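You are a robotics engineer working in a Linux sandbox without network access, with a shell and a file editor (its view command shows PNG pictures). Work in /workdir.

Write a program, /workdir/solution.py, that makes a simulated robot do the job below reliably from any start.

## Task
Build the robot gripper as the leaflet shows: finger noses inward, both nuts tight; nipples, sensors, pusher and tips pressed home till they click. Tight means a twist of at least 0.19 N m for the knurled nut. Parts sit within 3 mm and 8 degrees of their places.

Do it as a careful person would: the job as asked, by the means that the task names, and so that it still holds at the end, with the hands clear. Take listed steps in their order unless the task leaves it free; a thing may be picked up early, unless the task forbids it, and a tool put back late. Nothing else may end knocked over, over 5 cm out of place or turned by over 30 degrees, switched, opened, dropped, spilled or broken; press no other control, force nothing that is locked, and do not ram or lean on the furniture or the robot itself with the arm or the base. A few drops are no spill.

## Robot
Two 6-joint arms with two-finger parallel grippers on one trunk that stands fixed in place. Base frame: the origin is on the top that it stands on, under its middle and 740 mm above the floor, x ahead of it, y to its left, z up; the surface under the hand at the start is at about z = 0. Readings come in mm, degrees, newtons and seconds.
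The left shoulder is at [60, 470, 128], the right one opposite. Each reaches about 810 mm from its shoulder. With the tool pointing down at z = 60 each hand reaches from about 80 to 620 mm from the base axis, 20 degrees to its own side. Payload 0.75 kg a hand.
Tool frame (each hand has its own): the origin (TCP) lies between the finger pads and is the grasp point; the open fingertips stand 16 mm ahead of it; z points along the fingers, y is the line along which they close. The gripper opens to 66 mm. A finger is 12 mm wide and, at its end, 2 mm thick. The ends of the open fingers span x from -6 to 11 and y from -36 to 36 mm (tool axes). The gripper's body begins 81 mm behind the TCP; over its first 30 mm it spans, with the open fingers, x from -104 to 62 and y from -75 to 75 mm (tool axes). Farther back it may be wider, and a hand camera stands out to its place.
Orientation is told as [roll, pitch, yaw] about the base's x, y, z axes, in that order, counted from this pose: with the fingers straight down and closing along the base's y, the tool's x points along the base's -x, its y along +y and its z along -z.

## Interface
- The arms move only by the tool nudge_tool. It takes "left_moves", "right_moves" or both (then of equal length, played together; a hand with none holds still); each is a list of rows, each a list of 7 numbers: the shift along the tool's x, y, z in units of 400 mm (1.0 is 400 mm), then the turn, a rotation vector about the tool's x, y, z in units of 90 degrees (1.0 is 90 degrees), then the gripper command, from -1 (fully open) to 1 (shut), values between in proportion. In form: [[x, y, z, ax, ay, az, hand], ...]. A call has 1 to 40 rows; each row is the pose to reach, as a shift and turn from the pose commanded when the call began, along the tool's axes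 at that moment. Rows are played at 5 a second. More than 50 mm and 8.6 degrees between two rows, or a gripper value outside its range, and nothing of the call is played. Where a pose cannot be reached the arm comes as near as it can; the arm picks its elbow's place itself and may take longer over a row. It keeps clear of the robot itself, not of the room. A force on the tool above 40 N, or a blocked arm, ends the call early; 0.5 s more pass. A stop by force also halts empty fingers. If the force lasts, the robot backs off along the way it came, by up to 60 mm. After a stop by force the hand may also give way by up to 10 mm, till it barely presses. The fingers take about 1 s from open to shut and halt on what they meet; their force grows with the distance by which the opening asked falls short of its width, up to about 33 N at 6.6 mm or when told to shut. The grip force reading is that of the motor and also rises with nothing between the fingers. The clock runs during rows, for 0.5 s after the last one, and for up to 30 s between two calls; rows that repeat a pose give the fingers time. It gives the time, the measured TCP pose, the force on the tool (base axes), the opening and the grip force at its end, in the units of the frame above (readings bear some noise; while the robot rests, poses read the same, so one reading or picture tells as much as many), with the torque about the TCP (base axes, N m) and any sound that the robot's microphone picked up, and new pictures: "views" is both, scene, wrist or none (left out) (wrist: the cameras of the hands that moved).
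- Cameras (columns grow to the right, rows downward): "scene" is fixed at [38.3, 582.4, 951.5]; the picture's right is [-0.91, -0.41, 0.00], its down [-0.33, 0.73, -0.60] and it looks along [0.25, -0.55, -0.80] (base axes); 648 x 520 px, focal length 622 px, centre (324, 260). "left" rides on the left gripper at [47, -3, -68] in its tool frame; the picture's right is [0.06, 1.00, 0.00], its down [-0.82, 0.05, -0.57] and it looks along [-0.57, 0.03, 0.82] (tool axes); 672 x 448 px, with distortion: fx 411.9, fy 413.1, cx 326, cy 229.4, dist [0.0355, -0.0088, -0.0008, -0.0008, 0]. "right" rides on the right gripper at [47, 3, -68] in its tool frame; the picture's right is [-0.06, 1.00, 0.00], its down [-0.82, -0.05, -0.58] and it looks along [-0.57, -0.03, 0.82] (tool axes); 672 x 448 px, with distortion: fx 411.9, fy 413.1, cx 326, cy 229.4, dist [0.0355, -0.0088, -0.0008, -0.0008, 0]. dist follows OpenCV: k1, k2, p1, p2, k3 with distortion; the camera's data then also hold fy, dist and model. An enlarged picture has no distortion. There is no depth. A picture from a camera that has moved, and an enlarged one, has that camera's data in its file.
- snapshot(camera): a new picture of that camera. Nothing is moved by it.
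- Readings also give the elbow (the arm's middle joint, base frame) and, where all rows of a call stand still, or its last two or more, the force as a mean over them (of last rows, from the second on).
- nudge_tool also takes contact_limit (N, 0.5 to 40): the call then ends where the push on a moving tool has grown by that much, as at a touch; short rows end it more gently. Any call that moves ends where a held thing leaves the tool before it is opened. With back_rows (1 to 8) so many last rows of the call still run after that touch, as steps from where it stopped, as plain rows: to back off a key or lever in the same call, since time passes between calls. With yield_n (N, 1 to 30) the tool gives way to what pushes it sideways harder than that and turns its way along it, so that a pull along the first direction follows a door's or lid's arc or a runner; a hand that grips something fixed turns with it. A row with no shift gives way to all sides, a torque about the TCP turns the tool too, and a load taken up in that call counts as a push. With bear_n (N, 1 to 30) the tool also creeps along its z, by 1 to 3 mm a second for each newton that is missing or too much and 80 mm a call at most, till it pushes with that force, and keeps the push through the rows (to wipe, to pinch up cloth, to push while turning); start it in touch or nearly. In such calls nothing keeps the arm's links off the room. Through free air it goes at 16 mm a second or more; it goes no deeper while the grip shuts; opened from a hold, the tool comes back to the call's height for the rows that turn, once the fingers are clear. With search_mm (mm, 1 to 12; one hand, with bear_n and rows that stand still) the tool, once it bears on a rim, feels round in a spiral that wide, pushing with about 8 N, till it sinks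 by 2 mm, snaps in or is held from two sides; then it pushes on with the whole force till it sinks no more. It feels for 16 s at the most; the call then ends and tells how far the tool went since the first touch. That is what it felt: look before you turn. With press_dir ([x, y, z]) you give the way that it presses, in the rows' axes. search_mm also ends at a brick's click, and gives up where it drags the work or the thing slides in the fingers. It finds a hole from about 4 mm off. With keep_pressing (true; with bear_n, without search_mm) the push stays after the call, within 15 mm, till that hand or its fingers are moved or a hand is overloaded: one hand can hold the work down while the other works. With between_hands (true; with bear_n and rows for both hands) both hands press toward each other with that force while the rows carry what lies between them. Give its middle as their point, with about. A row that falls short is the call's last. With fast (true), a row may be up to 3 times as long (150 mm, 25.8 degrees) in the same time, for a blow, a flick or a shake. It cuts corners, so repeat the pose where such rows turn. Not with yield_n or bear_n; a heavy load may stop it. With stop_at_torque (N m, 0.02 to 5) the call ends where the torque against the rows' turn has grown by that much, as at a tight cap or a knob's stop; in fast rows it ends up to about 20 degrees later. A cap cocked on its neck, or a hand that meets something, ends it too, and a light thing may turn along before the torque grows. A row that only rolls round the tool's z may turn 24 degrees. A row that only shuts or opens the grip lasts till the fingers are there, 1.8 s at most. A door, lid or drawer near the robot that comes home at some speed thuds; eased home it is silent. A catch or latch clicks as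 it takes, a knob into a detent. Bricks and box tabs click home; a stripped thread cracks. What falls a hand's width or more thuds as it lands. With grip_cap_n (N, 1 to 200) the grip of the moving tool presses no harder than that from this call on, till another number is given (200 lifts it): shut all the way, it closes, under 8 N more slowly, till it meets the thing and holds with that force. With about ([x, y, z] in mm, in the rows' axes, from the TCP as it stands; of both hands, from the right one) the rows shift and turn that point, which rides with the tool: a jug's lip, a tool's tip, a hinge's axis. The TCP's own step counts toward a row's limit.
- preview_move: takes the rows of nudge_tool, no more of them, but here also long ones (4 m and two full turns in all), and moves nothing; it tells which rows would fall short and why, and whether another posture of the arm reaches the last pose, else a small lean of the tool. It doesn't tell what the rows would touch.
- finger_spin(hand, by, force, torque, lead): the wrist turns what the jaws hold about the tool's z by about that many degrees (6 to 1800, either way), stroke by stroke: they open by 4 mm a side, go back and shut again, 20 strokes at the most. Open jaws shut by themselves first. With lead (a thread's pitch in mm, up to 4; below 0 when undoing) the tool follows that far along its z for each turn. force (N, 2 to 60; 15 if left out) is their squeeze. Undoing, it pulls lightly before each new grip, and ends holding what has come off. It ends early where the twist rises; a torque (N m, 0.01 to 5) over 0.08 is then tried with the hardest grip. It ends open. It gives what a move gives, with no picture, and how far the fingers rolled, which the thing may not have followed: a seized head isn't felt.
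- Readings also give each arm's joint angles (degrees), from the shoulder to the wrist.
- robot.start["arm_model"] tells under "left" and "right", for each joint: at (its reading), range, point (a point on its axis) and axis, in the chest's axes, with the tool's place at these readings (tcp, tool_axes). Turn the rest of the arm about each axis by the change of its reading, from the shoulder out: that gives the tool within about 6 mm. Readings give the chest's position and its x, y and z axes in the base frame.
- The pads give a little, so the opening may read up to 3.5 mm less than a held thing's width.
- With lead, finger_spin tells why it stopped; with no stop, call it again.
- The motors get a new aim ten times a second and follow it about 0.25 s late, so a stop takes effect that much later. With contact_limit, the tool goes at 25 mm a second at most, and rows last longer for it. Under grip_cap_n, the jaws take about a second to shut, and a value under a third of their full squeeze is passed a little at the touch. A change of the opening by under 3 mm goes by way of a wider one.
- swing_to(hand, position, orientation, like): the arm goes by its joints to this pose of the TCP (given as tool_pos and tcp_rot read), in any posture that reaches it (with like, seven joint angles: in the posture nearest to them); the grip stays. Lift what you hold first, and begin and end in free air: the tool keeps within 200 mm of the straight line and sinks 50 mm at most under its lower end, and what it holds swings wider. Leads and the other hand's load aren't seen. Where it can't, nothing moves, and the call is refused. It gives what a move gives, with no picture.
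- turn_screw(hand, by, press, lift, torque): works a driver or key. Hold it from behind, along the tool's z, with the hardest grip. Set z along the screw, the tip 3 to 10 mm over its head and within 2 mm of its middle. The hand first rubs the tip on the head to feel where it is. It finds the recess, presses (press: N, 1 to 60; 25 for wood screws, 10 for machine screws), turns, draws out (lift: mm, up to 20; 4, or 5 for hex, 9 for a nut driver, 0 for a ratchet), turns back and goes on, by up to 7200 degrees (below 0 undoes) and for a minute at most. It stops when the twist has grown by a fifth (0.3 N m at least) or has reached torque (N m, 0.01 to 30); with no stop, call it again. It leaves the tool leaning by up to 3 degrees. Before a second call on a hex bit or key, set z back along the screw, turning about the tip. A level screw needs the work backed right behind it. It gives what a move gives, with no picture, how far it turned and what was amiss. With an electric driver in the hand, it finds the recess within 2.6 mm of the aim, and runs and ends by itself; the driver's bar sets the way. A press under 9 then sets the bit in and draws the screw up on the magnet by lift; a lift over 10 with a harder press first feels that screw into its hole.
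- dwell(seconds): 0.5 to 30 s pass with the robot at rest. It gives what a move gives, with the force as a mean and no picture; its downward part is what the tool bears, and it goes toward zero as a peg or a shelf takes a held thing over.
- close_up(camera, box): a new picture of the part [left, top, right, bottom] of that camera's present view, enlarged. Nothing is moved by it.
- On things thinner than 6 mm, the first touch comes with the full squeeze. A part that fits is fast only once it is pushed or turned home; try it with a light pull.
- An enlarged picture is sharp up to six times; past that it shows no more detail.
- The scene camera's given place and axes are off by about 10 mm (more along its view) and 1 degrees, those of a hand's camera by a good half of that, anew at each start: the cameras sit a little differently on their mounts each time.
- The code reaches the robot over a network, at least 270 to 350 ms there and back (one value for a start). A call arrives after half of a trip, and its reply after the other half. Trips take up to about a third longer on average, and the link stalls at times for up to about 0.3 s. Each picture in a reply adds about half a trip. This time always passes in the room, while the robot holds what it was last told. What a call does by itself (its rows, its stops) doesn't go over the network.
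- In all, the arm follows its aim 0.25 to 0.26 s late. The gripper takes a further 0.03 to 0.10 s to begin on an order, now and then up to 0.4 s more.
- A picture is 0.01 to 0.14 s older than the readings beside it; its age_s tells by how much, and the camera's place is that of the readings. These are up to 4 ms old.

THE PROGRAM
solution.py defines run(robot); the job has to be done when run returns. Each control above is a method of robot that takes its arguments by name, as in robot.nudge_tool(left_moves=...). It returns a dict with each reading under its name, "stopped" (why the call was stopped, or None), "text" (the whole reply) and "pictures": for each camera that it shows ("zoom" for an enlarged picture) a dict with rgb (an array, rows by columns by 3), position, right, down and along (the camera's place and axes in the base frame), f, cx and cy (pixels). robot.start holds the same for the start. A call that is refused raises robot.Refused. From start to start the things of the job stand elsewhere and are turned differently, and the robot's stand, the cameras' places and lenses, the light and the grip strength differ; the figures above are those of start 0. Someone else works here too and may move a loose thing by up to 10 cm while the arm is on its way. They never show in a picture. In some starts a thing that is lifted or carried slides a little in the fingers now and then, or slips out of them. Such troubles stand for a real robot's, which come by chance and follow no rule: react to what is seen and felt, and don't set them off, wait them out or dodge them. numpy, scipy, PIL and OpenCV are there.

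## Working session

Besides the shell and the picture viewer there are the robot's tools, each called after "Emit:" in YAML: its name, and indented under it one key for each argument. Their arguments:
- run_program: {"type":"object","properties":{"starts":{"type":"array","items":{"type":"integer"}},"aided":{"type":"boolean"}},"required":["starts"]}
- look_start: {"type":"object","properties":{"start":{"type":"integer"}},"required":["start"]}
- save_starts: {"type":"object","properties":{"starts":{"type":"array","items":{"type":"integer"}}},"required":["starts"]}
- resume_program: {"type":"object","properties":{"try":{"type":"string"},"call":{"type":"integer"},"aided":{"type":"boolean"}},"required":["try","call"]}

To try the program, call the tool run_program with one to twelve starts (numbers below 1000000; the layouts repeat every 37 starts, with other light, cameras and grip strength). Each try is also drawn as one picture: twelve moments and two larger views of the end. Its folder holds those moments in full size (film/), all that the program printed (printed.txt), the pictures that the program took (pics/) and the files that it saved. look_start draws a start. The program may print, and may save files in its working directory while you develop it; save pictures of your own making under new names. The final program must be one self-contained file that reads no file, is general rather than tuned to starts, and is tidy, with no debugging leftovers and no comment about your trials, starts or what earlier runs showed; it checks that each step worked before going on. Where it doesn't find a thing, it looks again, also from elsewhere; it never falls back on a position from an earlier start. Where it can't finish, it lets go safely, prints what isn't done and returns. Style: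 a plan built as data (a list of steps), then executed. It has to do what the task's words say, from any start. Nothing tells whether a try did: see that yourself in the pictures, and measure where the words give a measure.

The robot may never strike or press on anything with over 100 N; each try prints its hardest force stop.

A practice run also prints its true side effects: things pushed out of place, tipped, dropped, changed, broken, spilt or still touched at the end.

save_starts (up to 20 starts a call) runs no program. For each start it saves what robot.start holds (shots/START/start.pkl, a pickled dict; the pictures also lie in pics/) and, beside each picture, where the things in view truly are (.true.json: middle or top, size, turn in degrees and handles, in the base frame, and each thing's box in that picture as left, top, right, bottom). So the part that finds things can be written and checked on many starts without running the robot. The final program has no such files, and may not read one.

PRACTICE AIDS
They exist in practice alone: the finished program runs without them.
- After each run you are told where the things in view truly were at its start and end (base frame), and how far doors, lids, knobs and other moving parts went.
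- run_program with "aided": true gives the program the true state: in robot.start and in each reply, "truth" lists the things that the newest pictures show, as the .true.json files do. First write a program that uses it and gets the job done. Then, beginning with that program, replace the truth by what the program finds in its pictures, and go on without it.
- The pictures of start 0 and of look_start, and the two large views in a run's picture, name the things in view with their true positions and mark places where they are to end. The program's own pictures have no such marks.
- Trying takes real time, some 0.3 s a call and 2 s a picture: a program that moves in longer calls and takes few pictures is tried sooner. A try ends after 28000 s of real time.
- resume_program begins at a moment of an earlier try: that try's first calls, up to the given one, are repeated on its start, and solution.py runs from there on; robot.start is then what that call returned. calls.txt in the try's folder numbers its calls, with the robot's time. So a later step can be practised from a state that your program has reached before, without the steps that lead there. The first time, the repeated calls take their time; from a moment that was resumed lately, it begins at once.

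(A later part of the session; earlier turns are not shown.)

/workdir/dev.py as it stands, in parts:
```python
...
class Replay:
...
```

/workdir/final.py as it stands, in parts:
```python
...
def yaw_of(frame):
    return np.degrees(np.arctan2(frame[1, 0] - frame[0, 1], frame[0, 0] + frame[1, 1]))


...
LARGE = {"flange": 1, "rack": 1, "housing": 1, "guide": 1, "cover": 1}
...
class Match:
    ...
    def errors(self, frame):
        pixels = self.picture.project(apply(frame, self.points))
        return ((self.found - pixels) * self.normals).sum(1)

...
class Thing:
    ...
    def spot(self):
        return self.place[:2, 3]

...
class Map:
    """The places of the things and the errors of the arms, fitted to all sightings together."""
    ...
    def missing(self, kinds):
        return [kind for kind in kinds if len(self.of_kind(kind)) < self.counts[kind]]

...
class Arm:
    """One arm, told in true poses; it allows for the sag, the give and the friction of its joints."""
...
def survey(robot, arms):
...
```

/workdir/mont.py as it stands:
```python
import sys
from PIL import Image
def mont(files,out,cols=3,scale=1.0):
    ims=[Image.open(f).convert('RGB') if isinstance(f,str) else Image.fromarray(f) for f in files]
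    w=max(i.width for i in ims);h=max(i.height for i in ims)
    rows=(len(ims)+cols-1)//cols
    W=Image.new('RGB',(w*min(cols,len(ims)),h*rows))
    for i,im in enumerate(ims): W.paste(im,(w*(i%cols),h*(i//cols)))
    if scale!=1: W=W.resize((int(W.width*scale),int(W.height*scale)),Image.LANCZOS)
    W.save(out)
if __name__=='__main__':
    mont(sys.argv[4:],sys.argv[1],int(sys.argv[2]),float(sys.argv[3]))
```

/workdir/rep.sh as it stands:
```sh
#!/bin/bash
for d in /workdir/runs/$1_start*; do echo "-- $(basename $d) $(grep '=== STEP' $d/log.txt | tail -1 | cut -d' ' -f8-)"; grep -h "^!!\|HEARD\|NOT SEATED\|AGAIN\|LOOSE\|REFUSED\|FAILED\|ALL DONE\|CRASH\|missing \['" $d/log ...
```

Emit:
run_program:
  starts: [23,24,25,49,51,41,37,39,44,46]
  aided: true

```text
start 23: the program ran to its end; ended at 2538 s after 866 calls; force stops 0; side effects: none; picture: runs/053_start23/film.png
truly, at the start (base frame, mm): gripper flange middle [351.0, -86.0, 37.0], turned 171.0 degrees; dowel pin middle [433.0, -452.0, 15.0], turned 120.0 degrees; orange cushion ring middle [384.0, -192.0, 5.0], turned 149.0 degrees; yellow housing middle [161.0, 171.0, 12.0], turned -177.0 degrees; piston middle [106.0, -148.0, 24.0], turned 147.0 degrees; blue guide plate middle [312.0, 276.0, 7.0], turned 97.0 degrees; jaw slide middle [446.0, -220.0, 18.0], turned -126.0 degrees; jaw slide middle [12.0, -295.0, 18.0], turned -80.0 degrees; black cover plate middle [393.0, 172.0, 5.0], turned -94.0 degrees; gripper finger middle [284.0, 90.0, 24.0], turned 42.0 degrees; gripper finger middle [349.0, -280.0, 24.0], turned -113.0 degrees; brass hose nipple middle [156.0, -239.0, 17.0], turned -175.0 degrees; brass hose nipple middle [219.0, -53.0, 17.0], turned 26.0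 degrees; green sensor middle [257.0, -415.0, 18.0], turned 36.0 degrees; green sensor middle [213.0, -126.0, 18.0], turned -135.0 degrees; knurled nut middle [396.0, -329.0, 9.0], turned -96.0 degrees
truly, at the end (base frame, mm): gripper flange middle [351.0, -86.0, 37.0], turned 171.0 degrees; dowel pin middle [433.0, -452.0, 15.0], turned 120.0 degrees; orange cushion ring middle [384.0, -192.0, 5.0], turned 149.0 degrees; yellow housing middle [161.0, 171.0, 12.0], turned -177.0 degrees; piston middle [106.0, -148.0, 24.0], turned 147.0 degrees; blue guide plate middle [312.0, 276.0, 7.0], turned 97.0 degrees; jaw slide middle [446.0, -220.0, 18.0], turned -126.0 degrees; jaw slide middle [12.0, -295.0, 18.0], turned -80.0 degrees; black cover plate middle [393.0, 172.0, 5.0], turned -94.0 degrees; gripper finger middle [284.0, 90.0, 24.0], turned 42.0 degrees; gripper finger middle [349.0, -280.0, 24.0], turned -113.0 degrees; brass hose nipple middle [376.0, -58.0, 21.0], turned 172.0 degrees; brass hose nipple middle [261.0, -3.0, 9.0], turned -38.0 degrees; green sensor middle [293.0, -45.0, 22.0], turned 91.0 degrees; green sensor middle [418.0, -64.0, 22.0], turned -86.0 degrees; knurled nut middle [396.0, -329.0, 9.0], turned -96.0 degrees
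mount sensor: the flange is not where it was
mount nipple: the nipple is not where it was
mount nipple: the nipple is not where it was
mount nipple: no nipple is there to be taken
mount nipple: the nipple is not where it was
mount nipple: no nipple is there to be taken
mount nipple: no nipple is there to be taken
mount nipple: no nipple is there to be taken
mount nipple: no nipple is there to be taken
mount nipple: no nipple is there to be taken
mount nipple: no nipple is there to be taken
mount nipple: no nipple is there to be taken
mount nipple: no nipple is there to be taken
mount nipple: no nipple is there to be taken
mount nipple: the nipple is not where it was
mount nipple: the pin is not where it was

start 24: the program ran to its end; ended at 1640 s after 892 calls; force stops 0; side effects: none; picture: runs/053_start24/film.png
truly, at the start (base frame, mm): gripper flange middle [392.0, 6.0, 37.0], turned -11.0 degrees; dowel pin middle [137.0, -348.0, 15.0], turned 36.0 degrees; dowel pin middle [410.0, -278.0, 15.0], turned 63.0 degrees; orange cushion ring middle [369.0, -119.0, 5.0], turned -32.0 degrees; yellow housing middle [109.0, 253.0, 12.0], turned 106.0 degrees; piston middle [411.0, -197.0, 24.0], turned 84.0 degrees; blue guide plate middle [302.0, 317.0, 7.0], turned -109.0 degrees; jaw slide middle [311.0, -279.0, 18.0], turned -79.0 degrees; jaw slide middle [169.0, 71.0, 18.0], turned 106.0 degrees; black cover plate middle [417.0, 363.0, 5.0], turned -92.0 degrees; gripper finger middle [85.0, -144.0, 24.0], turned -102.0 degrees; gripper finger middle [441.0, 167.0, 24.0], turned 88.0 degrees; brass hose nipple middle [513.0, -189.0, 17.0], turned 139.0 degrees; brass hose nipple middle [362.0, -320.0, 17.0], turned -75.0 degrees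; green sensor middle [365.0, 102.0, 18.0], turned -113.0 degrees; green sensor middle [218.0, 191.0, 18.0], turned 142.0 degrees
truly, at the end (base frame, mm): gripper flange middle [358.0, 45.0, 37.0], turned 4.0 degrees; yellow housing middle [356.0, 67.0, 26.0], turned -176.0 degrees; piston middle [357.0, 67.0, 48.0], turned 107.0 degrees; blue guide plate middle [357.0, 67.0, 45.0], turned 5.0 degrees; jaw slide middle [390.0, 70.0, 60.0], turned 4.0 degrees; jaw slide middle [324.0, 64.0, 60.0], turned -175.0 degrees; black cover plate middle [356.0, 67.0, 56.0], turned 5.0 degrees; gripper finger middle [385.0, 70.0, 86.0], turned -176.0 degrees; gripper finger middle [329.0, 65.0, 86.0], turned 5.0 degrees; brass hose nipple middle [339.0, 12.0, 21.0], turned 125.0 degrees; brass hose nipple middle [381.0, 15.0, 21.0], turned 2.0 degrees; green sensor middle [297.0, 8.0, 22.0], turned -107.0 degrees; green sensor middle [423.0, 18.0, 22.0], turned 147.0 degrees; knurled nut middle [430.0, 73.0, 70.0], turned 64.0 degrees; knurled nut middle [282.0, 61.0, 70.0], turned -100.0 degrees; white pusher middle [357.0, 67.0, 72.0], turned -73.0 degrees

start 25: the program ran to its end; ended at 1975 s after 1007 calls; force stops 0; side effects: none; picture: runs/053_start25/film.png
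truly, at the start (base frame, mm): gripper flange middle [256.0, 168.0, 37.0], turned -178.0 degrees; dowel pin middle [143.0, -288.0, 15.0], turned -89.0 degrees; dowel pin middle [361.0, -427.0, 15.0], turned 149.0 degrees; orange cushion ring middle [132.0, -98.0, 5.0], turned -1.0 degrees; yellow housing middle [58.0, 282.0, 12.0], turned 4.0 degrees; piston middle [468.0, -454.0, 24.0], turned -31.0 degrees; blue guide plate middle [287.0, 365.0, 7.0], turned -112.0 degrees; jaw slide middle [439.0, -43.0, 18.0], turned 33.0 degrees; jaw slide middle [202.0, -22.0, 18.0], turned 52.0 degrees; black cover plate middle [461.0, 208.0, 5.0], turned 96.0 degrees; gripper finger middle [328.0, -38.0, 24.0], turned 48.0 degrees; gripper finger middle [371.0, 27.0, 24.0], turned 133.0 degrees; brass hose nipple middle [230.0, -83.0, 17.0], turned -34.0 degrees; brass hose nipple middle [338.0, -139.0, 17.0], turned -60.0 degrees; green sensor middle [117.0, 60.0, 18.0], turned 139.0 degrees; green sensor middle [266.0, 76.0, 18.0], turned 77.0 degrees
truly, at the end (base frame, mm): gripper flange middle [244.0, 193.0, 37.0], turned -179.0 degrees; yellow housing middle [244.0, 172.0, 26.0], turned -179.0 degrees; piston middle [245.0, 173.0, 48.0], turned 101.0 degrees; blue guide plate middle [244.0, 172.0, 45.0], turned 1.0 degrees; black cover plate middle [244.0, 172.0, 56.0], turned -179.0 degrees; gripper finger middle [215.0, 172.0, 86.0], turned 0.0 degrees; gripper finger middle [271.0, 173.0, 86.0], turned -180.0 degrees; brass hose nipple middle [265.0, 225.0, 21.0], turned 1.0 degrees; brass hose nipple middle [223.0, 225.0, 21.0], turned -60.0 degrees; green sensor middle [181.0, 225.0, 22.0], turned -161.0 degrees; green sensor middle [307.0, 226.0, 22.0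], turned 122.0 degrees; knurled nut middle [170.0, 171.0, 70.0], turned 156.0 degrees; knurled nut middle [318.0, 172.0, 70.0], turned -58.0 degrees; white pusher middle [245.0, 173.0, 72.0], turned 3.0 degrees; red finger tip middle [222.0, 172.0, 112.0], turned -134.0 degrees; red finger tip middle [264.0, 173.0, 112.0], turned 119.0 degrees
mount tip: the tip is not where it was

start 49: the program ran to its end; ended at 1551 s after 779 calls; force stops 0; side effects: none; picture: runs/053_start49/film.png
truly, at the start (base frame, mm): gripper flange middle [324.0, 13.0, 37.0], turned -19.0 degrees; dowel pin middle [388.0, -175.0, 15.0], turned -51.0 degrees; dowel pin middle [403.0, -336.0, 15.0], turned -149.0 degrees; orange cushion ring middle [406.0, -259.0, 5.0], turned -138.0 degrees; yellow housing middle [119.0, 230.0, 12.0], turned -100.0 degrees; piston middle [487.0, -412.0, 24.0], turned 117.0 degrees; blue guide plate middle [379.0, 284.0, 7.0], turned -91.0 degrees; jaw slide middle [116.0, -246.0, 18.0], turned 96.0 degrees; jaw slide middle [133.0, -180.0, 18.0], turned 51.0 degrees; black cover plate middle [473.0, 282.0, 5.0], turned 107.0 degrees; gripper finger middle [322.0, -406.0, 24.0], turned 150.0 degrees; gripper finger middle [448.0, -193.0, 24.0], turned -43.0 degrees; brass hose nipple middle [506.0, -350.0, 17.0], turned 49.0 degrees; brass hose nipple middle [421.0, 135.0, 17.0], turned -6.0 degrees; green sensor middle [355.0, -181.0, 18.0], turned 88.0 degrees; green sensor middle [482.0, 88.0, 18.0], turned 48.0 degrees
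truly, at the end (base frame, mm): gripper flange middle [316.0, 39.0, 37.0], turned -8.0 degrees; yellow housing middle [318.0, 61.0, 26.0], turned -8.0 degrees; blue guide plate middle [318.0, 61.0, 45.0], turned -8.0 degrees; jaw slide middle [350.0, 56.0, 60.0], turned -8.0 degrees; black cover plate middle [319.0, 60.0, 56.0], turned 172.0 degrees; gripper finger middle [346.0, 57.0, 86.0], turned 171.0 degrees; gripper finger middle [289.0, 65.0, 86.0], turned -7.0 degrees; brass hose nipple middle [332.0, 4.0, 21.0], turned 172.0 degrees; brass hose nipple middle [290.0, 10.0, 21.0], turned 52.0 degrees; green sensor middle [249.0, 16.0, 22.0], turned 121.0 degrees; green sensor middle [374.0, -2.0, 22.0], turned 22.0 degrees; knurled nut middle [392.0, 50.0, 70.0], turned -83.0 degrees; knurled nut middle [245.0, 71.0, 70.0], turned -18.0 degrees; white pusher middle [318.0, 61.0, 72.0], turned 71.0 degrees; red finger tip middle [297.0, 64.0, 112.0], turned 49.0 degrees; red finger tip middle [338.0, 58.0, 112.0], turned 125.0 degrees

start 51: the program ran to its end; ended at 1906 s after 983 calls; force stops 0; side effects: none; picture: runs/053_start51/film.png
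truly, at the start (base frame, mm): gripper flange middle [376.0, 104.0, 37.0], turned -43.0 degrees; dowel pin middle [353.0, -76.0, 15.0], turned 107.0 degrees; dowel pin middle [238.0, -14.0, 15.0], turned -161.0 degrees; orange cushion ring middle [209.0, -345.0, 5.0], turned -153.0 degrees; yellow housing middle [82.0, 252.0, 12.0], turned 93.0 degrees; piston middle [221.0, -293.0, 24.0], turned 90.0 degrees; blue guide plate middle [330.0, 331.0, 7.0], turned 51.0 degrees; jaw slide middle [350.0, -326.0, 18.0], turned -104.0 degrees; jaw slide middle [201.0, 155.0, 18.0], turned -87.0 degrees; black cover plate middle [472.0, 382.0, 5.0], turned -77.0 degrees; gripper finger middle [592.0, -265.0, 24.0], turned -79.0 degrees; gripper finger middle [408.0, -98.0, 24.0], turned -174.0 degrees; brass hose nipple middle [199.0, -15.0, 17.0], turned 165.0 degrees; brass hose nipple middle [511.0, 98.0, 17.0], turned -30.0 degrees; green sensor middle [448.0, -44.0, 18.0], turned -169.0 degrees; knurled nut middle [485.0, -370.0, 9.0], turned 130.0 degrees
truly, at the end (base frame, mm): gripper flange middle [367.0, 118.0, 37.0], turned -40.0 degrees; yellow housing middle [380.0, 136.0, 26.0], turned 140.0 degrees; blue guide plate middle [380.0, 135.0, 45.0], turned -40.0 degrees; jaw slide middle [354.0, 156.0, 60.0], turned -40.0 degrees; black cover plate middle [380.0, 135.0, 56.0], turned -40.0 degrees; gripper finger middle [403.0, 117.0, 86.0], turned 141.0 degrees; gripper finger middle [357.0, 154.0, 86.0], turned -40.0 degrees; brass hose nipple middle [363.0, 80.0, 21.0], turned 10.0 degrees; brass hose nipple middle [330.0, 107.0, 21.0], turned 22.0 degrees; green sensor middle [298.0, 134.0, 22.0], turned -113.0 degrees; green sensor middle [395.0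, 54.0, 22.0], turned 21.0 degrees; knurled nut middle [438.0, 88.0, 70.0], turned -173.0 degrees; knurled nut middle [324.0, 183.0, 70.0], turned 123.0 degrees; white pusher middle [381.0, 136.0, 72.0], turned 165.0 degrees; red finger tip middle [397.0, 122.0, 112.0], turned 19.0 degrees; red finger tip middle [363.0, 149.0, 113.0], turned -74.0 degrees
mount nipple: the nipple is not where it was

start 41: the program ran to its end; ended at 2220 s after 1172 calls; force stops 0; side effects: none; picture: runs/053_start41/film.png
truly, at the start (base frame, mm): gripper flange middle [384.0, 128.0, 37.0], turned -70.0 degrees; orange cushion ring middle [184.0, -318.0, 5.0], turned -7.0 degrees; piston middle [338.0, -252.0, 24.0], turned 27.0 degrees; blue guide plate middle [281.0, 443.0, 7.0], turned -13.0 degrees; jaw slide middle [289.0, -371.0, 18.0], turned -41.0 degrees; jaw slide middle [85.0, 36.0, 18.0], turned 131.0 degrees; black cover plate middle [497.0, 420.0, 5.0], turned -132.0 degrees; gripper finger middle [147.0, -50.0, 24.0], turned -124.0 degrees; gripper finger middle [153.0, 86.0, 24.0], turned 150.0 degrees; brass hose nipple middle [497.0, -352.0, 17.0], turned -176.0 degrees; brass hose nipple middle [200.0, -18.0, 17.0], turned 166.0 degrees; green sensor middle [227.0, 45.0, 18.0], turned 54.0 degrees; green sensor middle [326.0, -180.0, 18.0], turned 106.0 degrees; knurled nut middle [389.0, -180.0, 9.0], turned 19.0 degrees; knurled nut middle [407.0, -83.0, 9.0], turned -165.0 degrees; white pusher middle [176.0, -177.0, 8.0], turned 85.0 degrees
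truly, at the end (base frame, mm): gripper flange middle [372.0, 140.0, 37.0], turned -71.0 degrees; yellow housing middle [393.0, 148.0, 26.0], turned -71.0 degrees; blue guide plate middle [393.0, 148.0, 45.0], turned -71.0 degrees; jaw slide middle [403.0, 116.0, 60.0], turned -71.0 degrees; jaw slide middle [381.0, 180.0, 60.0], turned 109.0 degrees; black cover plate middle [393.0, 148.0, 56.0], turned 109.0 degrees; gripper finger middle [402.0, 121.0, 86.0], turned 109.0 degrees; gripper finger middle [382.0, 175.0, 86.0], turned -72.0 degrees; brass hose nipple middle [349.0, 109.0, 21.0], turned -131.0 degrees; brass hose nipple middle [335.0, 149.0, 21.0], turned -131.0 degrees; green sensor middle [321.0, 189.0, 22.0], turned 104.0 degrees; green sensor middle [363.0, 70.0, 22.0], turned -126.0 degrees; knurled nut middle [417.0, 77.0, 70.0], turned 38.0 degrees; knurled nut middle [368.0, 217.0, 70.0], turned -149.0 degrees; white pusher middle [393.0, 149.0, 72.0], turned 106.0 degrees; red finger tip middle [385.0, 168.0, 112.0], turned 9.0 degrees

start 37: the program ran to its end; ended at 1366 s after 796 calls; force stops 0; side effects: none; picture: runs/053_start37/film.png
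truly, at the start (base frame, mm): gripper flange middle [291.0, -17.0, 37.0], turned -85.0 degrees; dowel pin middle [92.0, -277.0, 15.0], turned 12.0 degrees; dowel pin middle [209.0, -358.0, 15.0], turned -7.0 degrees; orange cushion ring middle [195.0, 31.0, 5.0], turned -171.0 degrees; yellow housing middle [135.0, 272.0, 12.0], turned -56.0 degrees; piston middle [160.0, -273.0, 24.0], turned -125.0 degrees; blue guide plate middle [211.0, 133.0, 7.0], turned 179.0 degrees; jaw slide middle [388.0, -43.0, 18.0], turned 88.0 degrees; jaw slide middle [347.0, -255.0, 18.0], turned 56.0 degrees; black cover plate middle [407.0, 275.0, 5.0], turned 91.0 degrees; gripper finger middle [405.0, -142.0, 24.0], turned -8.0 degrees; gripper finger middle [345.0, -335.0, 24.0], turned -47.0 degrees; brass hose nipple middle [394.0, -422.0, 17.0], turned -169.0 degrees; brass hose nipple middle [388.0, 28.0, 17.0], turned 100.0 degrees; green sensor middle [323.0, -199.0, 18.0], turned -150.0 degrees; green sensor middle [281.0, -395.0, 18.0], turned -42.0 degrees
truly, at the end (base frame, mm): gripper flange middle [287.0, -21.0, 37.0], turned -87.0 degrees; yellow housing middle [308.0, -20.0, 26.0], turned -87.0 degrees; blue guide plate middle [308.0, -19.0, 45.0], turned 93.0 degrees; jaw slide middle [306.0, 15.0, 60.0], turned -87.0 degrees; black cover plate middle [308.0, -20.0, 56.0], turned 93.0 degrees; gripper finger middle [309.0, -48.0, 86.0], turned 93.0 degrees; brass hose nipple middle [256.0, -43.0, 21.0], turned -86.0 degrees; brass hose nipple middle [254.0, -1.0, 21.0], turned 93.0 degrees; green sensor middle [252.0, 41.0, 22.0], turned -129.0 degrees; green sensor middle [258.0, -85.0, 22.0], turned -45.0 degrees; knurled nut middle [312.0, -94.0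, 70.0], turned 118.0 degrees; knurled nut middle [305.0, 54.0, 70.0], turned 87.0 degrees; pin holder middle [240.0, -245.0, 8.0], turned -90.0 degrees
mount piston: the part slipped out of the fingers
mount slide: the slide is not where it was

start 39: the program ran to its end; ended at 1723 s after 896 calls; force stops 0; side effects: none; picture: runs/053_start39/film.png
truly, at the start (base frame, mm): gripper flange middle [345.0, 143.0, 37.0], turned -68.0 degrees; dowel pin middle [207.0, -48.0, 15.0], turned 113.0 degrees; dowel pin middle [166.0, -52.0, 15.0], turned -163.0 degrees; orange cushion ring middle [184.0, 67.0, 5.0], turned -164.0 degrees; yellow housing middle [182.0, 335.0, 12.0], turned -116.0 degrees; piston middle [433.0, -169.0, 24.0], turned -47.0 degrees; blue guide plate middle [321.0, 453.0, 7.0], turned -88.0 degrees; jaw slide middle [321.0, -279.0, 18.0], turned 90.0 degrees; jaw slide middle [143.0, -4.0, 18.0], turned -87.0 degrees; black cover plate middle [508.0, 439.0, 5.0], turned 130.0 degrees; gripper finger middle [512.0, 226.0, 24.0], turned 3.0 degrees; gripper finger middle [529.0, -235.0, 24.0], turned 104.0 degrees; brass hose nipple middle [124.0, -242.0, 17.0], turned -147.0 degrees; brass hose nipple middle [512.0, -112.0, 17.0], turned 137.0 degrees; green sensor middle [412.0, -79.0, 18.0], turned -174.0 degrees; green sensor middle [402.0, -26.0, 18.0], turned 34.0 degrees
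truly, at the end (base frame, mm): gripper flange middle [341.0, 149.0, 37.0], turned -68.0 degrees; yellow housing middle [361.0, 157.0, 26.0], turned -68.0 degrees; blue guide plate middle [361.0, 157.0, 45.0], turned -68.0 degrees; jaw slide middle [349.0, 188.0, 60.0], turned -68.0 degrees; black cover plate middle [361.0, 157.0, 56.0], turned 112.0 degrees; gripper finger middle [351.0, 184.0, 86.0], turned -68.0 degrees; gripper finger middle [372.0, 131.0, 86.0], turned 110.0 degrees; brass hose nipple middle [319.0, 117.0, 21.0], turned -69.0 degrees; brass hose nipple middle [303.0, 156.0, 21.0], turned 172.0 degrees; green sensor middle [334.0, 78.0, 22.0], turned -171.0 degrees; green sensor middle [288.0, 195.0, 22.0], turned 101.0 degrees; knurled nut middle [334.0, 226.0, 70.0], turned 72.0 degrees; knurled nut middle [389.0, 88.0, 70.0], turned 69.0 degrees; white pusher middle [360.0, 157.0, 72.0], turned 89.0 degrees; red finger tip middle [369.0, 138.0, 112.0], turned 34.0 degrees; red finger tip middle [354.0, 177.0, 112.0], turned 104.0 degrees

start 44: the program ran to its end; ended at 1350 s after 700 calls; force stops 0; side effects: none; picture: runs/053_start44/film.png
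truly, at the start (base frame, mm): gripper flange middle [202.0, -85.0, 37.0], turned 124.0 degrees; dowel pin middle [376.0, -20.0, 15.0], turned 171.0 degrees; dowel pin middle [90.0, -359.0, 15.0], turned -82.0 degrees; orange cushion ring middle [279.0, -484.0, 5.0], turned 140.0 degrees; yellow housing middle [138.0, 212.0, 12.0], turned 152.0 degrees; piston middle [432.0, -411.0, 24.0], turned 85.0 degrees; blue guide plate middle [311.0, 157.0, 7.0], turned -100.0 degrees; jaw slide middle [121.0, -241.0, 18.0], turned 88.0 degrees; jaw slide middle [393.0, -86.0, 18.0], turned 168.0 degrees; black cover plate middle [427.0, 123.0, 5.0], turned 62.0 degrees; gripper finger middle [331.0, -71.0, 24.0], turned -100.0 degrees; gripper finger middle [371.0, -311.0, 24.0], turned 22.0 degrees; brass hose nipple middle [627.0, -318.0, 17.0], turned -88.0 degrees; brass hose nipple middle [347.0, -442.0, 17.0], turned 100.0 degrees; green sensor middle [458.0, -307.0, 18.0], turned -49.0 degrees; green sensor middle [237.0, -459.0, 18.0], turned 178.0 degrees
truly, at the end (base frame, mm): gripper flange middle [200.0, -88.0, 37.0], turned 124.0 degrees; yellow housing middle [181.0, -100.0, 26.0], turned 124.0 degrees; piston middle [181.0, -100.0, 48.0], turned 141.0 degrees; blue guide plate middle [182.0, -101.0, 45.0], turned -56.0 degrees; jaw slide middle [201.0, -129.0, 60.0], turned 124.0 degrees; jaw slide middle [164.0, -73.0, 60.0], turned -56.0 degrees; black cover plate middle [182.0, -100.0, 56.0], turned 124.0 degrees; gripper finger middle [198.0, -125.0, 86.0], turned 124.0 degrees; gripper finger middle [167.0, -77.0, 86.0], turned -56.0 degrees; brass hose nipple middle [215.0, -53.0, 21.0], turned 124.0 degrees; brass hose nipple middle [238.0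, -88.0, 21.0], turned -176.0 degrees; green sensor middle [262.0, -123.0, 22.0], turned 26.0 degrees; green sensor middle [191.0, -18.0, 22.0], turned -119.0 degrees; knurled nut middle [140.0, -39.0, 70.0], turned 77.0 degrees; knurled nut middle [223.0, -162.0, 70.0], turned 159.0 degrees; white pusher middle [181.0, -100.0, 72.0], turned -86.0 degrees

start 46: the program ran to its end; ended at 1464 s after 762 calls; force stops 0; side effects: none; picture: runs/053_start46/film.png
truly, at the start (base frame, mm): gripper flange middle [246.0, 50.0, 37.0], turned -2.0 degrees; dowel pin middle [477.0, -157.0, 15.0], turned 27.0 degrees; dowel pin middle [321.0, -203.0, 15.0], turned 49.0 degrees; orange cushion ring middle [121.0, -249.0, 5.0], turned -57.0 degrees; yellow housing middle [216.0, 361.0, 12.0], turned -118.0 degrees; piston middle [490.0, -291.0, 24.0], turned 111.0 degrees; blue guide plate middle [378.0, 211.0, 7.0], turned 5.0 degrees; jaw slide middle [325.0, -81.0, 18.0], turned -132.0 degrees; jaw slide middle [248.0, -314.0, 18.0], turned -2.0 degrees; black cover plate middle [430.0, 365.0, 5.0], turned 89.0 degrees; gripper finger middle [533.0, -202.0, 24.0], turned -159.0 degrees; gripper finger middle [441.0, 63.0, 24.0], turned -151.0 degrees; brass hose nipple middle [551.0, -321.0, 17.0], turned 18.0 degrees; brass hose nipple middle [168.0, -53.0, 17.0], turned 76.0 degrees; green sensor middle [530.0, -246.0, 18.0], turned -88.0 degrees; green sensor middle [443.0, -172.0, 18.0], turned 177.0 degrees
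truly, at the end (base frame, mm): gripper flange middle [242.0, 65.0, 37.0], turned -1.0 degrees; yellow housing middle [243.0, 87.0, 26.0], turned -1.0 degrees; blue guide plate middle [243.0, 88.0, 45.0], turned -1.0 degrees; jaw slide middle [209.0, 88.0, 60.0], turned 179.0 degrees; jaw slide middle [276.0, 87.0, 60.0], turned -1.0 degrees; black cover plate middle [242.0, 87.0, 56.0], turned 179.0 degrees; gripper finger middle [272.0, 87.0, 86.0], turned 178.0 degrees; gripper finger middle [214.0, 88.0, 86.0], turned -1.0 degrees; brass hose nipple middle [262.0, 32.0, 21.0], turned 120.0 degrees; brass hose nipple middle [220.0, 33.0, 21.0], turned 59.0 degrees; green sensor middle [304.0, 31.0, 22.0], turned -106.0 degrees; green sensor middle [178.0, 34.0, 22.0], turned -140.0 degrees; knurled nut middle [168.0, 89.0, 70.0], turned 155.0 degrees; knurled nut middle [316.0, 85.0, 70.0], turned -70.0 degrees; white pusher middle [243.0, 87.0, 72.0], turned -65.0 degrees; red finger tip middle [264.0, 87.0, 112.0], turned 142.0 degrees
```

```bash
cd /workdir; ./rep.sh 053 120 12; grep -n "^!!\|^##\|TRUTH\|seen\|forget\|looked\|=== " runs/053_start23/log.txt | cut -c1-170 | head -90
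```

```text
-- 053_start23 call 808 t 2322.9
SURVEY missing ['ring', 'tip'] 93 [('guide', array([288., 257.]), 0.0), ('cover', array([360., 146.]), 0.0), ('flange', 
!! 73 the flange is not where it was [368.27 -88.93 106.27] 146.3
!! 143 the nipple is not where it was [162.49 -38.23 70.19] 316.4
!! 200 the nipple is not where it was [197.48 17.26 59.68] 414.0
!! 266 no nipple is there to be taken [ 418.61 -438.1 233.87] 663.8
!! 341 the nipple is not where it was [197.76 22.76 56.11] 827.6
!! 407 no nipple is there to be taken [ 418.71 -438.09 234.1 ] 1069.1
!! 463 no nipple is there to be taken [ 212.75 -143.66 234.47] 1128.4
!! 495 no nipple is there to be taken [ 186.99 -198.83 234.94] 1249.2
!! 527 no nipple is there to be taken [258.68 -43.71 234.11] 1369.5
!! 573 no nipple is there to be taken [ 404.07 -229.28 233.73] 1533.6
!! 609 no nipple is there to be taken [ 299.2 -124.75 234.04] 1641.7
-- 053_start24 call 865 t 1588.7
NOT SEATED [-0.47 4.27 8.74]
ALL DONE []
-- 053_start25 call 982 t 1914.4
!! 933 the tip is not where it was [170.4 9.09 62.78] 1806.8
ALL DONE []
-- 053_start37 call 706 t 1289.8
!! 258 the part slipped out of the fingers [ 157. -271.21 199.42] 459.8
320 SWING REFUSED [ 52.75 46.1 22.62 -0.37 110.75 51.92] [ 63.4 44.57 25.92 0.11 107.15 -124.37]
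!! 335 the slide is not where it was [ 343.32 -256.11 69.49] 616.8
ALL DONE []
-- 053_start39 call 872 t 1673.8
ALL DONE []
-- 053_start41 call 1148 t 2171.0
NOT SEATED [-0.2 -2.93 16.04]
ALL DONE []
-- 053_start44 call 665 t 1265.6
NOT SEATED [ 3.06 -0.04 6.51]
ALL DONE []
-- 053_start46 call 739 t 1412.3
NOT SEATED [ 3.54 1.74 12.21]
NOT SEATED [3.4 0.51 7.96]
NOT SEATED [4.96 0.77 7.41]
ALL DONE []
-- 053_start49 call 757 t 1503.0
NOT SEATED [ 3.06 -0.08 7.63]
NOT SEATED [3.93 1.26 8.29]
ALL DONE []
-- 053_start51 call 959 t 1858.0
!! 152 the nipple is not where it was [202.63 -17.28 69.86] 318.4
NOT SEATED [-1.61 -3.58 10.11]
NOT SEATED [ 0.95 -1.98 6.59]
ALL DONE []
2:=== STEP 0 draw_in flange try 1 call 63 t 51.0
4:=== STEP 1 draw_in flange try 1 call 63 t 51.0
6:=== STEP 2 mount sensor try 1 call 63 t 51.0
7:## 63 sensor 0 [ 164. -110.] right direct cost 2.6 lean 0 joints [ 74. 14. 111. 0. 55. 33.] [51. 33. 79. 0. 68. 4.]
8:66 TRUTH odd flange [351. -86. 37.] yaw 171.0 tilt 0
9:66 TRUTH odd pin [ 433. -452. 15.] yaw 120.0 tilt 0
10:66 TRUTH odd ring [ 384. -192. 5.] yaw 149.0 tilt 0
11:66 TRUTH odd housing [161. 171. 12.] yaw -177.0 tilt 0
12:66 TRUTH odd piston [ 106. -148. 24.] yaw 147.0 tilt 0
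13:66 TRUTH odd guide [312. 276. 7.] yaw 97.0 tilt 0
14:66 TRUTH odd slide [ 446. -220. 18.] yaw -126.0 tilt 0
15:66 TRUTH odd slide [ 12. -295. 18.] yaw -80.0 tilt 0
16:66 TRUTH odd cover [393. 172. 5.] yaw -94.0 tilt 0
17:66 TRUTH odd finger [284. 90. 24.] yaw 42.0 tilt 0
18:66 TRUTH odd finger [ 349. -280. 24.] yaw -113.0 tilt 0
19:66 TRUTH odd nipple [ 156. -239. 17.] yaw -175.0 tilt 0
20:66 TRUTH odd nipple [219. -53. 17.] yaw 26.0 tilt 0
21:66 TRUTH odd sensor [ 257. -415. 18.] yaw 36.0 tilt 0
22:66 TRUTH odd sensor [ 213. -126. 18.] yaw -135.0 tilt 0
23:66 TRUTH odd nut [ 396. -329. 9.] yaw -96.0 tilt 0
24:66 seen sensor 0.66 0.59 138 [ 0.31 -0.25 -0.04 -0.01 0.02 -0.12]
30:!! 73 the flange is not where it was [368.27 -88.93 106.27] 146.3
31:=== STEP 2 mount sensor try 2 call 73 t 146.3
32:77 TRUTH odd pin [262. 29. 15.] yaw -4.0 tilt 0
33:77 TRUTH odd sensor [ 265. -495. 223.] yaw -176.0 tilt 0
34:forget nipple [ 121. -229.] [0.33]
35:forget pin [393. -74.] [0.47 0.51]
36:83 looked round ['sensor', 'ring'] [('flange', array([ 300., -106.]), 0)]
42:93 TRUTH odd sensor [ 185. -108. 18.] yaw -101.0 tilt 0
43:93 seen sensor 0.7 0.65 138 [ 0.36 -0.08 -0.05 0. 0.02 -0.12]
44:forget guide [288. 257.] [0.36]
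45:forget cover [360. 146.] [0.41]
46:forget finger [242. 70.] [0.31 0.53]
47:forget flange [ 300. -106.] [0.23 0.2 0.29]
48:forget tip [259. -1.] [0.25 0.36]
49:forget pin [219. 13.] [0.26 0.5 ]
50:forget nipple [171. -64.] [0.3]
51:102 looked round ['guide', 'cover', 'nipple'] [('sensor', array([ 241., -392.]), 0), ('sensor', array([134., -96.]), 0), ('flange', array([296., -55.]), 0)]
52:## 102 sensor 0 [134. -96.] right direct cost 2.6 lean 0 joints [ 79. 15. 109. 0. 56. 34.] [56. 43. 61. 0. 76. -2.]
53:104 seen sensor 0.69 0.64 140 [-0.02 -0.04 -0.04 0. 0.03 -0.09]
73:122 TRUTH odd sensor [418. -64. 22.] yaw -86.0 tilt 0
77:=== STEP 3 mount sensor try 1 call 122 t 275.9
78:## 122 sensor 0 [ 241. -392.] right direct cost 2.4 lean 0 joints [ 23. -16. 148. 0. 48. 7.] [69. 32. 81. 0. 67. -4.]
79:125 seen sensor 0.64 0.55 139 [-0.67 -0.98 -0.3 0. -0.02 1.16]
93:140 TRUTH odd sensor [293. -45. 22.] yaw 91.0 tilt 0
97:=== STEP 4 mount nipple try 1 call 140 t 309.5
98:## 140 nipple 0 [161. -38.] right direct cost 3.3 lean 0 joints [77. 25. 93. 0. 61. 69.] [ 60. 38. 70. 0. 72. -28.]
99:143 TRUTH odd nipple [261. -3. 9.] yaw -38.0 tilt 90
100:143 seen nipple 0.19 0.14 120 [-0.8 1.33 -0.01 -0. -0. -2. ]
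101:!! 143 the nipple is not where it was [162.49 -38.23 70.19] 316.4
102:=== STEP 4 mount nipple try 2 call 143 t 316.4
103:154 looked round ['guide'] [('nipple', array([ 120., -229.]), 0), ('nipple', array([197., 19.]), 90), ('flange', array([296., -55.]), 0)]
104:## 154 nipple 0 [ 120. -229.] right direct cost 3.1 lean 0 joints [ 76. -6. 138. 0. 47. -27.] [ 60. 38. 70. 0. 72. -28.]
105:156 seen nipple 0.9 0.88 128 [ 0.14 -0.66 -0.27 0.05 0.01 -2.11]
121:172 TRUTH odd nipple [376. -58. 21.] yaw 172.0 tilt 0
125:=== STEP 5 mount nipple try 1 call 172 t 380.8
126:## 196 nipple 90 [197. 19.] left [374. 384.] cost 20.8 lean 12 joints [-69. 27. 94. -12. 52. 59.] [-22. 7. 125. 16. 47. -93.]
127:200 seen nipple 0.19 0.11 234 [9.96 3.03 0.13 0. 0.01 9.49]
128:!! 200 the nipple is not where it was [197.48 17.26 59.68] 414.0
129:=== STEP 5 mount nipple try 2 call 200 t 414.0
130:forget ring [ 342. -156.] [0.34]
131:forget finger [206. 109.] [0.28 0.26 0.7 ]
132:210 looked round ['guide', 'nipple', 'ring', 'finger'] [('flange', array([296., -55.]), 0)]
133:forget cover [309. 207.] [0.43 0.42 0.43]
134:220 looked round ['nipple', 'finger'] [('flange', array([296., -55.]), 0)]
135:229 looked round ['nipple', 'finger'] [('flange', array([296., -55.]), 0)]
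136:238 looked round ['nipple', 'finger'] [('flange', array([296., -55.]), 0)]
137:247 looked round ['nipple', 'finger'] [('flange', array([296., -55.]), 0)]
138:256 looked round ['nipple', 'finger'] [('flange', array([296., -55.]), 0)]
139:266 looked round ['nipple', 'finger'] [('flange', array([296., -55.]), 0)]
140:!! 266 no nipple is there to be taken [ 418.61 -438.1 233.87] 663.8
141:=== STEP 5 mount nipple try 3 call 266 t 663.8
142:274 looked round ['nipple', 'finger'] [('flange', array([296., -55.]), 0)]
143:282 looked round ['nipple', 'finger'] [('flange', array([296., -55.]), 0)]
144:290 looked round ['nipple', 'finger'] [('flange', array([296., -55.]), 0)]
145:forget ring [ 341. -156.] [0.27]
146:299 looked round ['finger'] [('nipple', array([197., 19.]), 90), ('flange', array([296., -55.]), 0)]
147:## 339 nipple 90 [197. 19.] left [374. 408.] cost 20.0 lean 12 joints [ -69. 26. 95. -12. 52. -121.] [-19. 9. 122. 14. 53. 62.]
148:341 seen nipple 0.26 0.17 226 [-1.95 9.65 0.08 -0. -0. 0.96]
149:!! 341 the nipple is not where it was [197.76 22.76 56.11] 827.6
150:=== STEP 5 mount nipple try 4 call 341 t 827.6
151:forget pin [194. 50.] [0.06 0.26 0.82 0.77]
152:forget ring [ 341. -156.] [0.32]
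153:351 looked round ['nipple', 'ring', 'finger'] [('flange', array([296., -55.]), 0)]
154:361 looked round ['nipple', 'finger'] [('flange', array([296., -55.]), 0)]
155:370 looked round ['nipple', 'finger'] [('flange', array([296., -55.]), 0)]
156:379 looked round ['nipple', 'finger'] [('flange', array([296., -55.]), 0)]
157:388 looked round ['nipple', 'finger'] [('flange', array([296., -55.]), 0)]
158:397 looked round ['nipple', 'finger'] [('flange', array([296., -55.]), 0)]
159:407 looked round ['nipple', 'finger'] [('flange', array([296., -55.]), 0)]
```

```bash
cd /workdir && cat > q.py <<'E'
from dev import *
import dev
dev.log2=lambda *a:0
od=Map.sight_everywhere
def se(s,t):
    od(s,t)
    print(t.kind,t.spot.round(),round(yaw_of(t.place)),[i for i,sh in enumerate(s.shots) if t in sh.sightings],'L',s.chains[0].errors[:6].round(1),'R',s.chains[1].errors[:6].round(1))
Map.sight_everywhere=se
Map.discover_small=lambda *a:0
r=Replay(sys.argv[1],23)
arms=[Arm(r,'left'),Arm(r,'right')]
t=survey(r,arms)
print(t.missing(LARGE),t.fixtures[-1].spot,yaw_of(t.fixtures[-1].place),len(t.jaw_sightings))
for a in arms: print(a.chain.errors)
E
python3 q.py 053_start23 > /tmp/a.txt & python3 q.py 050_start23 > /tmp/b.txt; wait; cat /tmp/a.txt; echo; cat /tmp/b.txt
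```

```text
guide [280. 247.] -89 [0, 3, 4, 7, 8, 9, 11, 12, 13, 23] L [-5.8  0.3  0.3 -2.1  2.7 -1.2] R [ 4.5 -4.8  3.   7.4  1.5 -7.3]
cover [348. 135.] 79 [0, 3, 4, 5, 6, 7, 9] L [-5.9  0.1  0.1 -2.1  2.8 -1.3] R [ 4.6 -4.7  3.   7.4  1.5 -7.3]
flange [ 277. -116.] 165 [4, 7, 9, 10] L [-5.9 -0.2  0.8 -2.2  2.7 -1.3] R [ 4.6 -4.8  3.   7.4  1.5 -7.4]
housing [117. 161.] -4 [4, 8, 9, 10, 11, 12, 13] L [-5.9 -0.3  0.7 -2.1  2.7 -1.3] R [ 4.7 -4.7  2.9  7.4  1.5 -7.3]
rack [ 187. -216.] -80 [14, 15, 18, 21, 22, 23, 24, 25, 26, 27] L [-7.8 -0.3  0.6 -2.1  2.7 -1.3] R [ 9.4 -2.3  3.   2.2  0.  -4.8]
guide [268. 238.] -92 [0, 3, 4, 5, 7, 8, 9, 11, 12, 13, 23] L [-8.7 -0.3  0.6 -2.1  2.7 -1.3] R [ 9.4 -1.7  2.3  2.2  0.5 -4.8]
cover [331. 121.] 76 [0, 3, 4, 5, 6, 7, 9] L [-8.7 -0.3  0.6 -2.1  2.7 -1.3] R [ 9.4 -1.6  2.2  2.2  0.6 -4.8]
flange [ 248. -126.] 162 [4, 7, 9, 10] L [-8.7 -0.3  0.6 -2.1  2.7 -1.3] R [ 9.4 -1.6  2.2  2.2  0.6 -4.8]
housing [102. 158.] -7 [4, 8, 9, 10, 11, 12, 13] L [-8.7 -0.3  0.6 -2.1  2.7 -1.3] R [ 9.4 -1.6  2.2  2.2  0.6 -4.8]
rack [ 187. -216.] -80 [14, 15, 18, 21, 22, 23, 24, 25, 26, 27] L [-8.7 -0.3  0.6 -2.1  2.7 -1.3] R [ 9.4 -1.6  2.2  2.2  0.6 -4.8]
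guide [268. 237.] -92 [0, 3, 4, 5, 7, 8, 9, 11, 12, 13, 23] L [-8.7 -0.3  0.6 -2.1  2.7 -1.3] R [ 9.4 -1.6  2.2  2.2  0.6 -4.8]
cover [331. 121.] 76 [0, 3, 4, 5, 6, 7, 9] L [-8.7 -0.3  0.6 -2.1  2.7 -1.3] R [ 9.4 -1.6  2.2  2.2  0.6 -4.8]
flange [ 248. -126.] 162 [4, 7, 9, 10] L [-8.7 -0.3  0.6 -2.1  2.7 -1.3] R [ 9.4 -1.6  2.2  2.2  0.6 -4.8]
housing [102. 158.] -7 [4, 8, 9, 10, 11, 12, 13] L [-8.7 -0.3  0.6 -2.1  2.7 -1.3] R [ 9.4 -1.6  2.2  2.2  0.6 -4.8]
rack [ 187. -216.] -80 [14, 15, 18, 21, 22, 23, 24, 25, 26, 27] L [-8.7 -0.3  0.6 -2.1  2.7 -1.3] R [ 9.4 -1.6  2.2  2.2  0.6 -4.8]
[] [434.18 -80.86] 4.631282613774859 2
[-3.12 -0.4   0.81 -2.12  2.64 -1.37  0.02 -0.17 -0.09 -0.26 -0.77  0.85  0.72  2.6   8.52 -0.11 -0.4  -0.39]
[ 0.09 -0.8   1.    1.97  1.43 -4.81  0.03  0.05 -0.03 -0.26  0.07  0.26  4.07 -1.53 -4.23  0.02  0.26 -0.32]

guide [302. 270.] -83 [0, 3, 4, 5, 7, 8, 9, 11, 12, 13] L [ 0.   0.4  0.2 -2.2  2.8 -1.1] R [0. 0. 0. 0. 0. 0.]
cover [382. 167.] 85 [0, 3, 4, 5, 6, 7, 9, 23] L [ 0.2  0.3 -0.  -2.1  2.9 -1.3] R [ 1.3 -1.8  1.6  1.2  2.5 -2.2]
housing [148. 168.] 2 [4, 8, 9, 10, 11, 12, 13, 23] L [-0.2 -0.   0.2 -2.1  2.8 -1.3] R [ 1.  -1.7  1.8  1.8  2.1 -2.2]
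flange [342. -87.] 171 [4, 7, 9, 10, 17, 18, 19, 20, 21, 23, 24, 26] L [ 0.6 -0.2  0.6 -2.1  2.7 -1.3] R [-0.6 -0.4  0.4  1.6  1.9 -4.7]
rack [ 231. -245.] -90 [9, 14, 15, 18, 21, 22, 23, 24, 25, 26, 27] L [ 0.6 -0.3  0.8 -2.1  2.6 -1.3] R [-0.6 -0.4  0.4  1.6  1.8 -4.7]
guide [303. 276.] -83 [0, 3, 4, 5, 7, 8, 9, 11, 12, 13, 23] L [ 0.6 -0.3  0.8 -2.1  2.6 -1.3] R [-0.6 -0.4  0.4  1.6  1.8 -4.7]
cover [383. 171.] 86 [0, 3, 4, 5, 6, 7, 9, 23] L [ 0.6 -0.3  0.8 -2.1  2.6 -1.3] R [-0.6 -0.4  0.4  1.6  1.8 -4.7]
housing [152. 170.] 3 [4, 8, 9, 10, 11, 12, 13, 23] L [ 0.6 -0.3  0.8 -2.1  2.6 -1.3] R [-0.6 -0.4  0.4  1.6  1.8 -4.7]
flange [342. -87.] 171 [4, 7, 9, 10, 17, 18, 19, 20, 21, 23, 24, 26] L [ 0.6 -0.3  0.8 -2.1  2.6 -1.3] R [-0.6 -0.4  0.4  1.6  1.8 -4.7]
rack [ 231. -245.] -90 [9, 14, 15, 18, 21, 22, 23, 24, 25, 26, 27] L [ 0.6 -0.3  0.8 -2.1  2.6 -1.3] R [-0.6 -0.4  0.4  1.6  1.8 -4.7]
guide [303. 276.] -83 [0, 3, 4, 5, 7, 8, 9, 11, 12, 13, 23] L [ 0.6 -0.3  0.8 -2.1  2.6 -1.3] R [-0.6 -0.4  0.4  1.6  1.8 -4.7]
cover [383. 171.] 86 [0, 3, 4, 5, 6, 7, 9, 23] L [ 0.6 -0.3  0.8 -2.1  2.6 -1.3] R [-0.6 -0.4  0.4  1.6  1.8 -4.7]
housing [152. 170.] 3 [4, 8, 9, 10, 11, 12, 13, 23] L [ 0.6 -0.3  0.8 -2.1  2.6 -1.3] R [-0.6 -0.4  0.4  1.6  1.8 -4.7]
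flange [342. -87.] 171 [4, 7, 9, 10, 17, 18, 19, 20, 21, 23, 24, 26] L [ 0.6 -0.3  0.8 -2.1  2.6 -1.3] R [-0.6 -0.4  0.4  1.6  1.8 -4.7]
rack [ 231. -245.] -90 [9, 14, 15, 18, 21, 22, 23, 24, 25, 26, 27] L [ 0.6 -0.3  0.8 -2.1  2.6 -1.3] R [-0.6 -0.4  0.4  1.6  1.8 -4.7]
[] [489.24 -96.73] 2.117807954200738 2
[ 0.57 -0.42  0.99 -2.13  2.62 -1.38  0.02 -0.22 -0.05 -0.12  0.22  1.53  0.72  2.58  8.53 -0.12 -0.41 -0.39]
[-0.58 -0.36  0.38  1.64  1.76 -4.65  0.01  0.09  0.   -0.19  1.29  0.17  4.04 -1.52 -4.24  0.02  0.28 -0.31]
```

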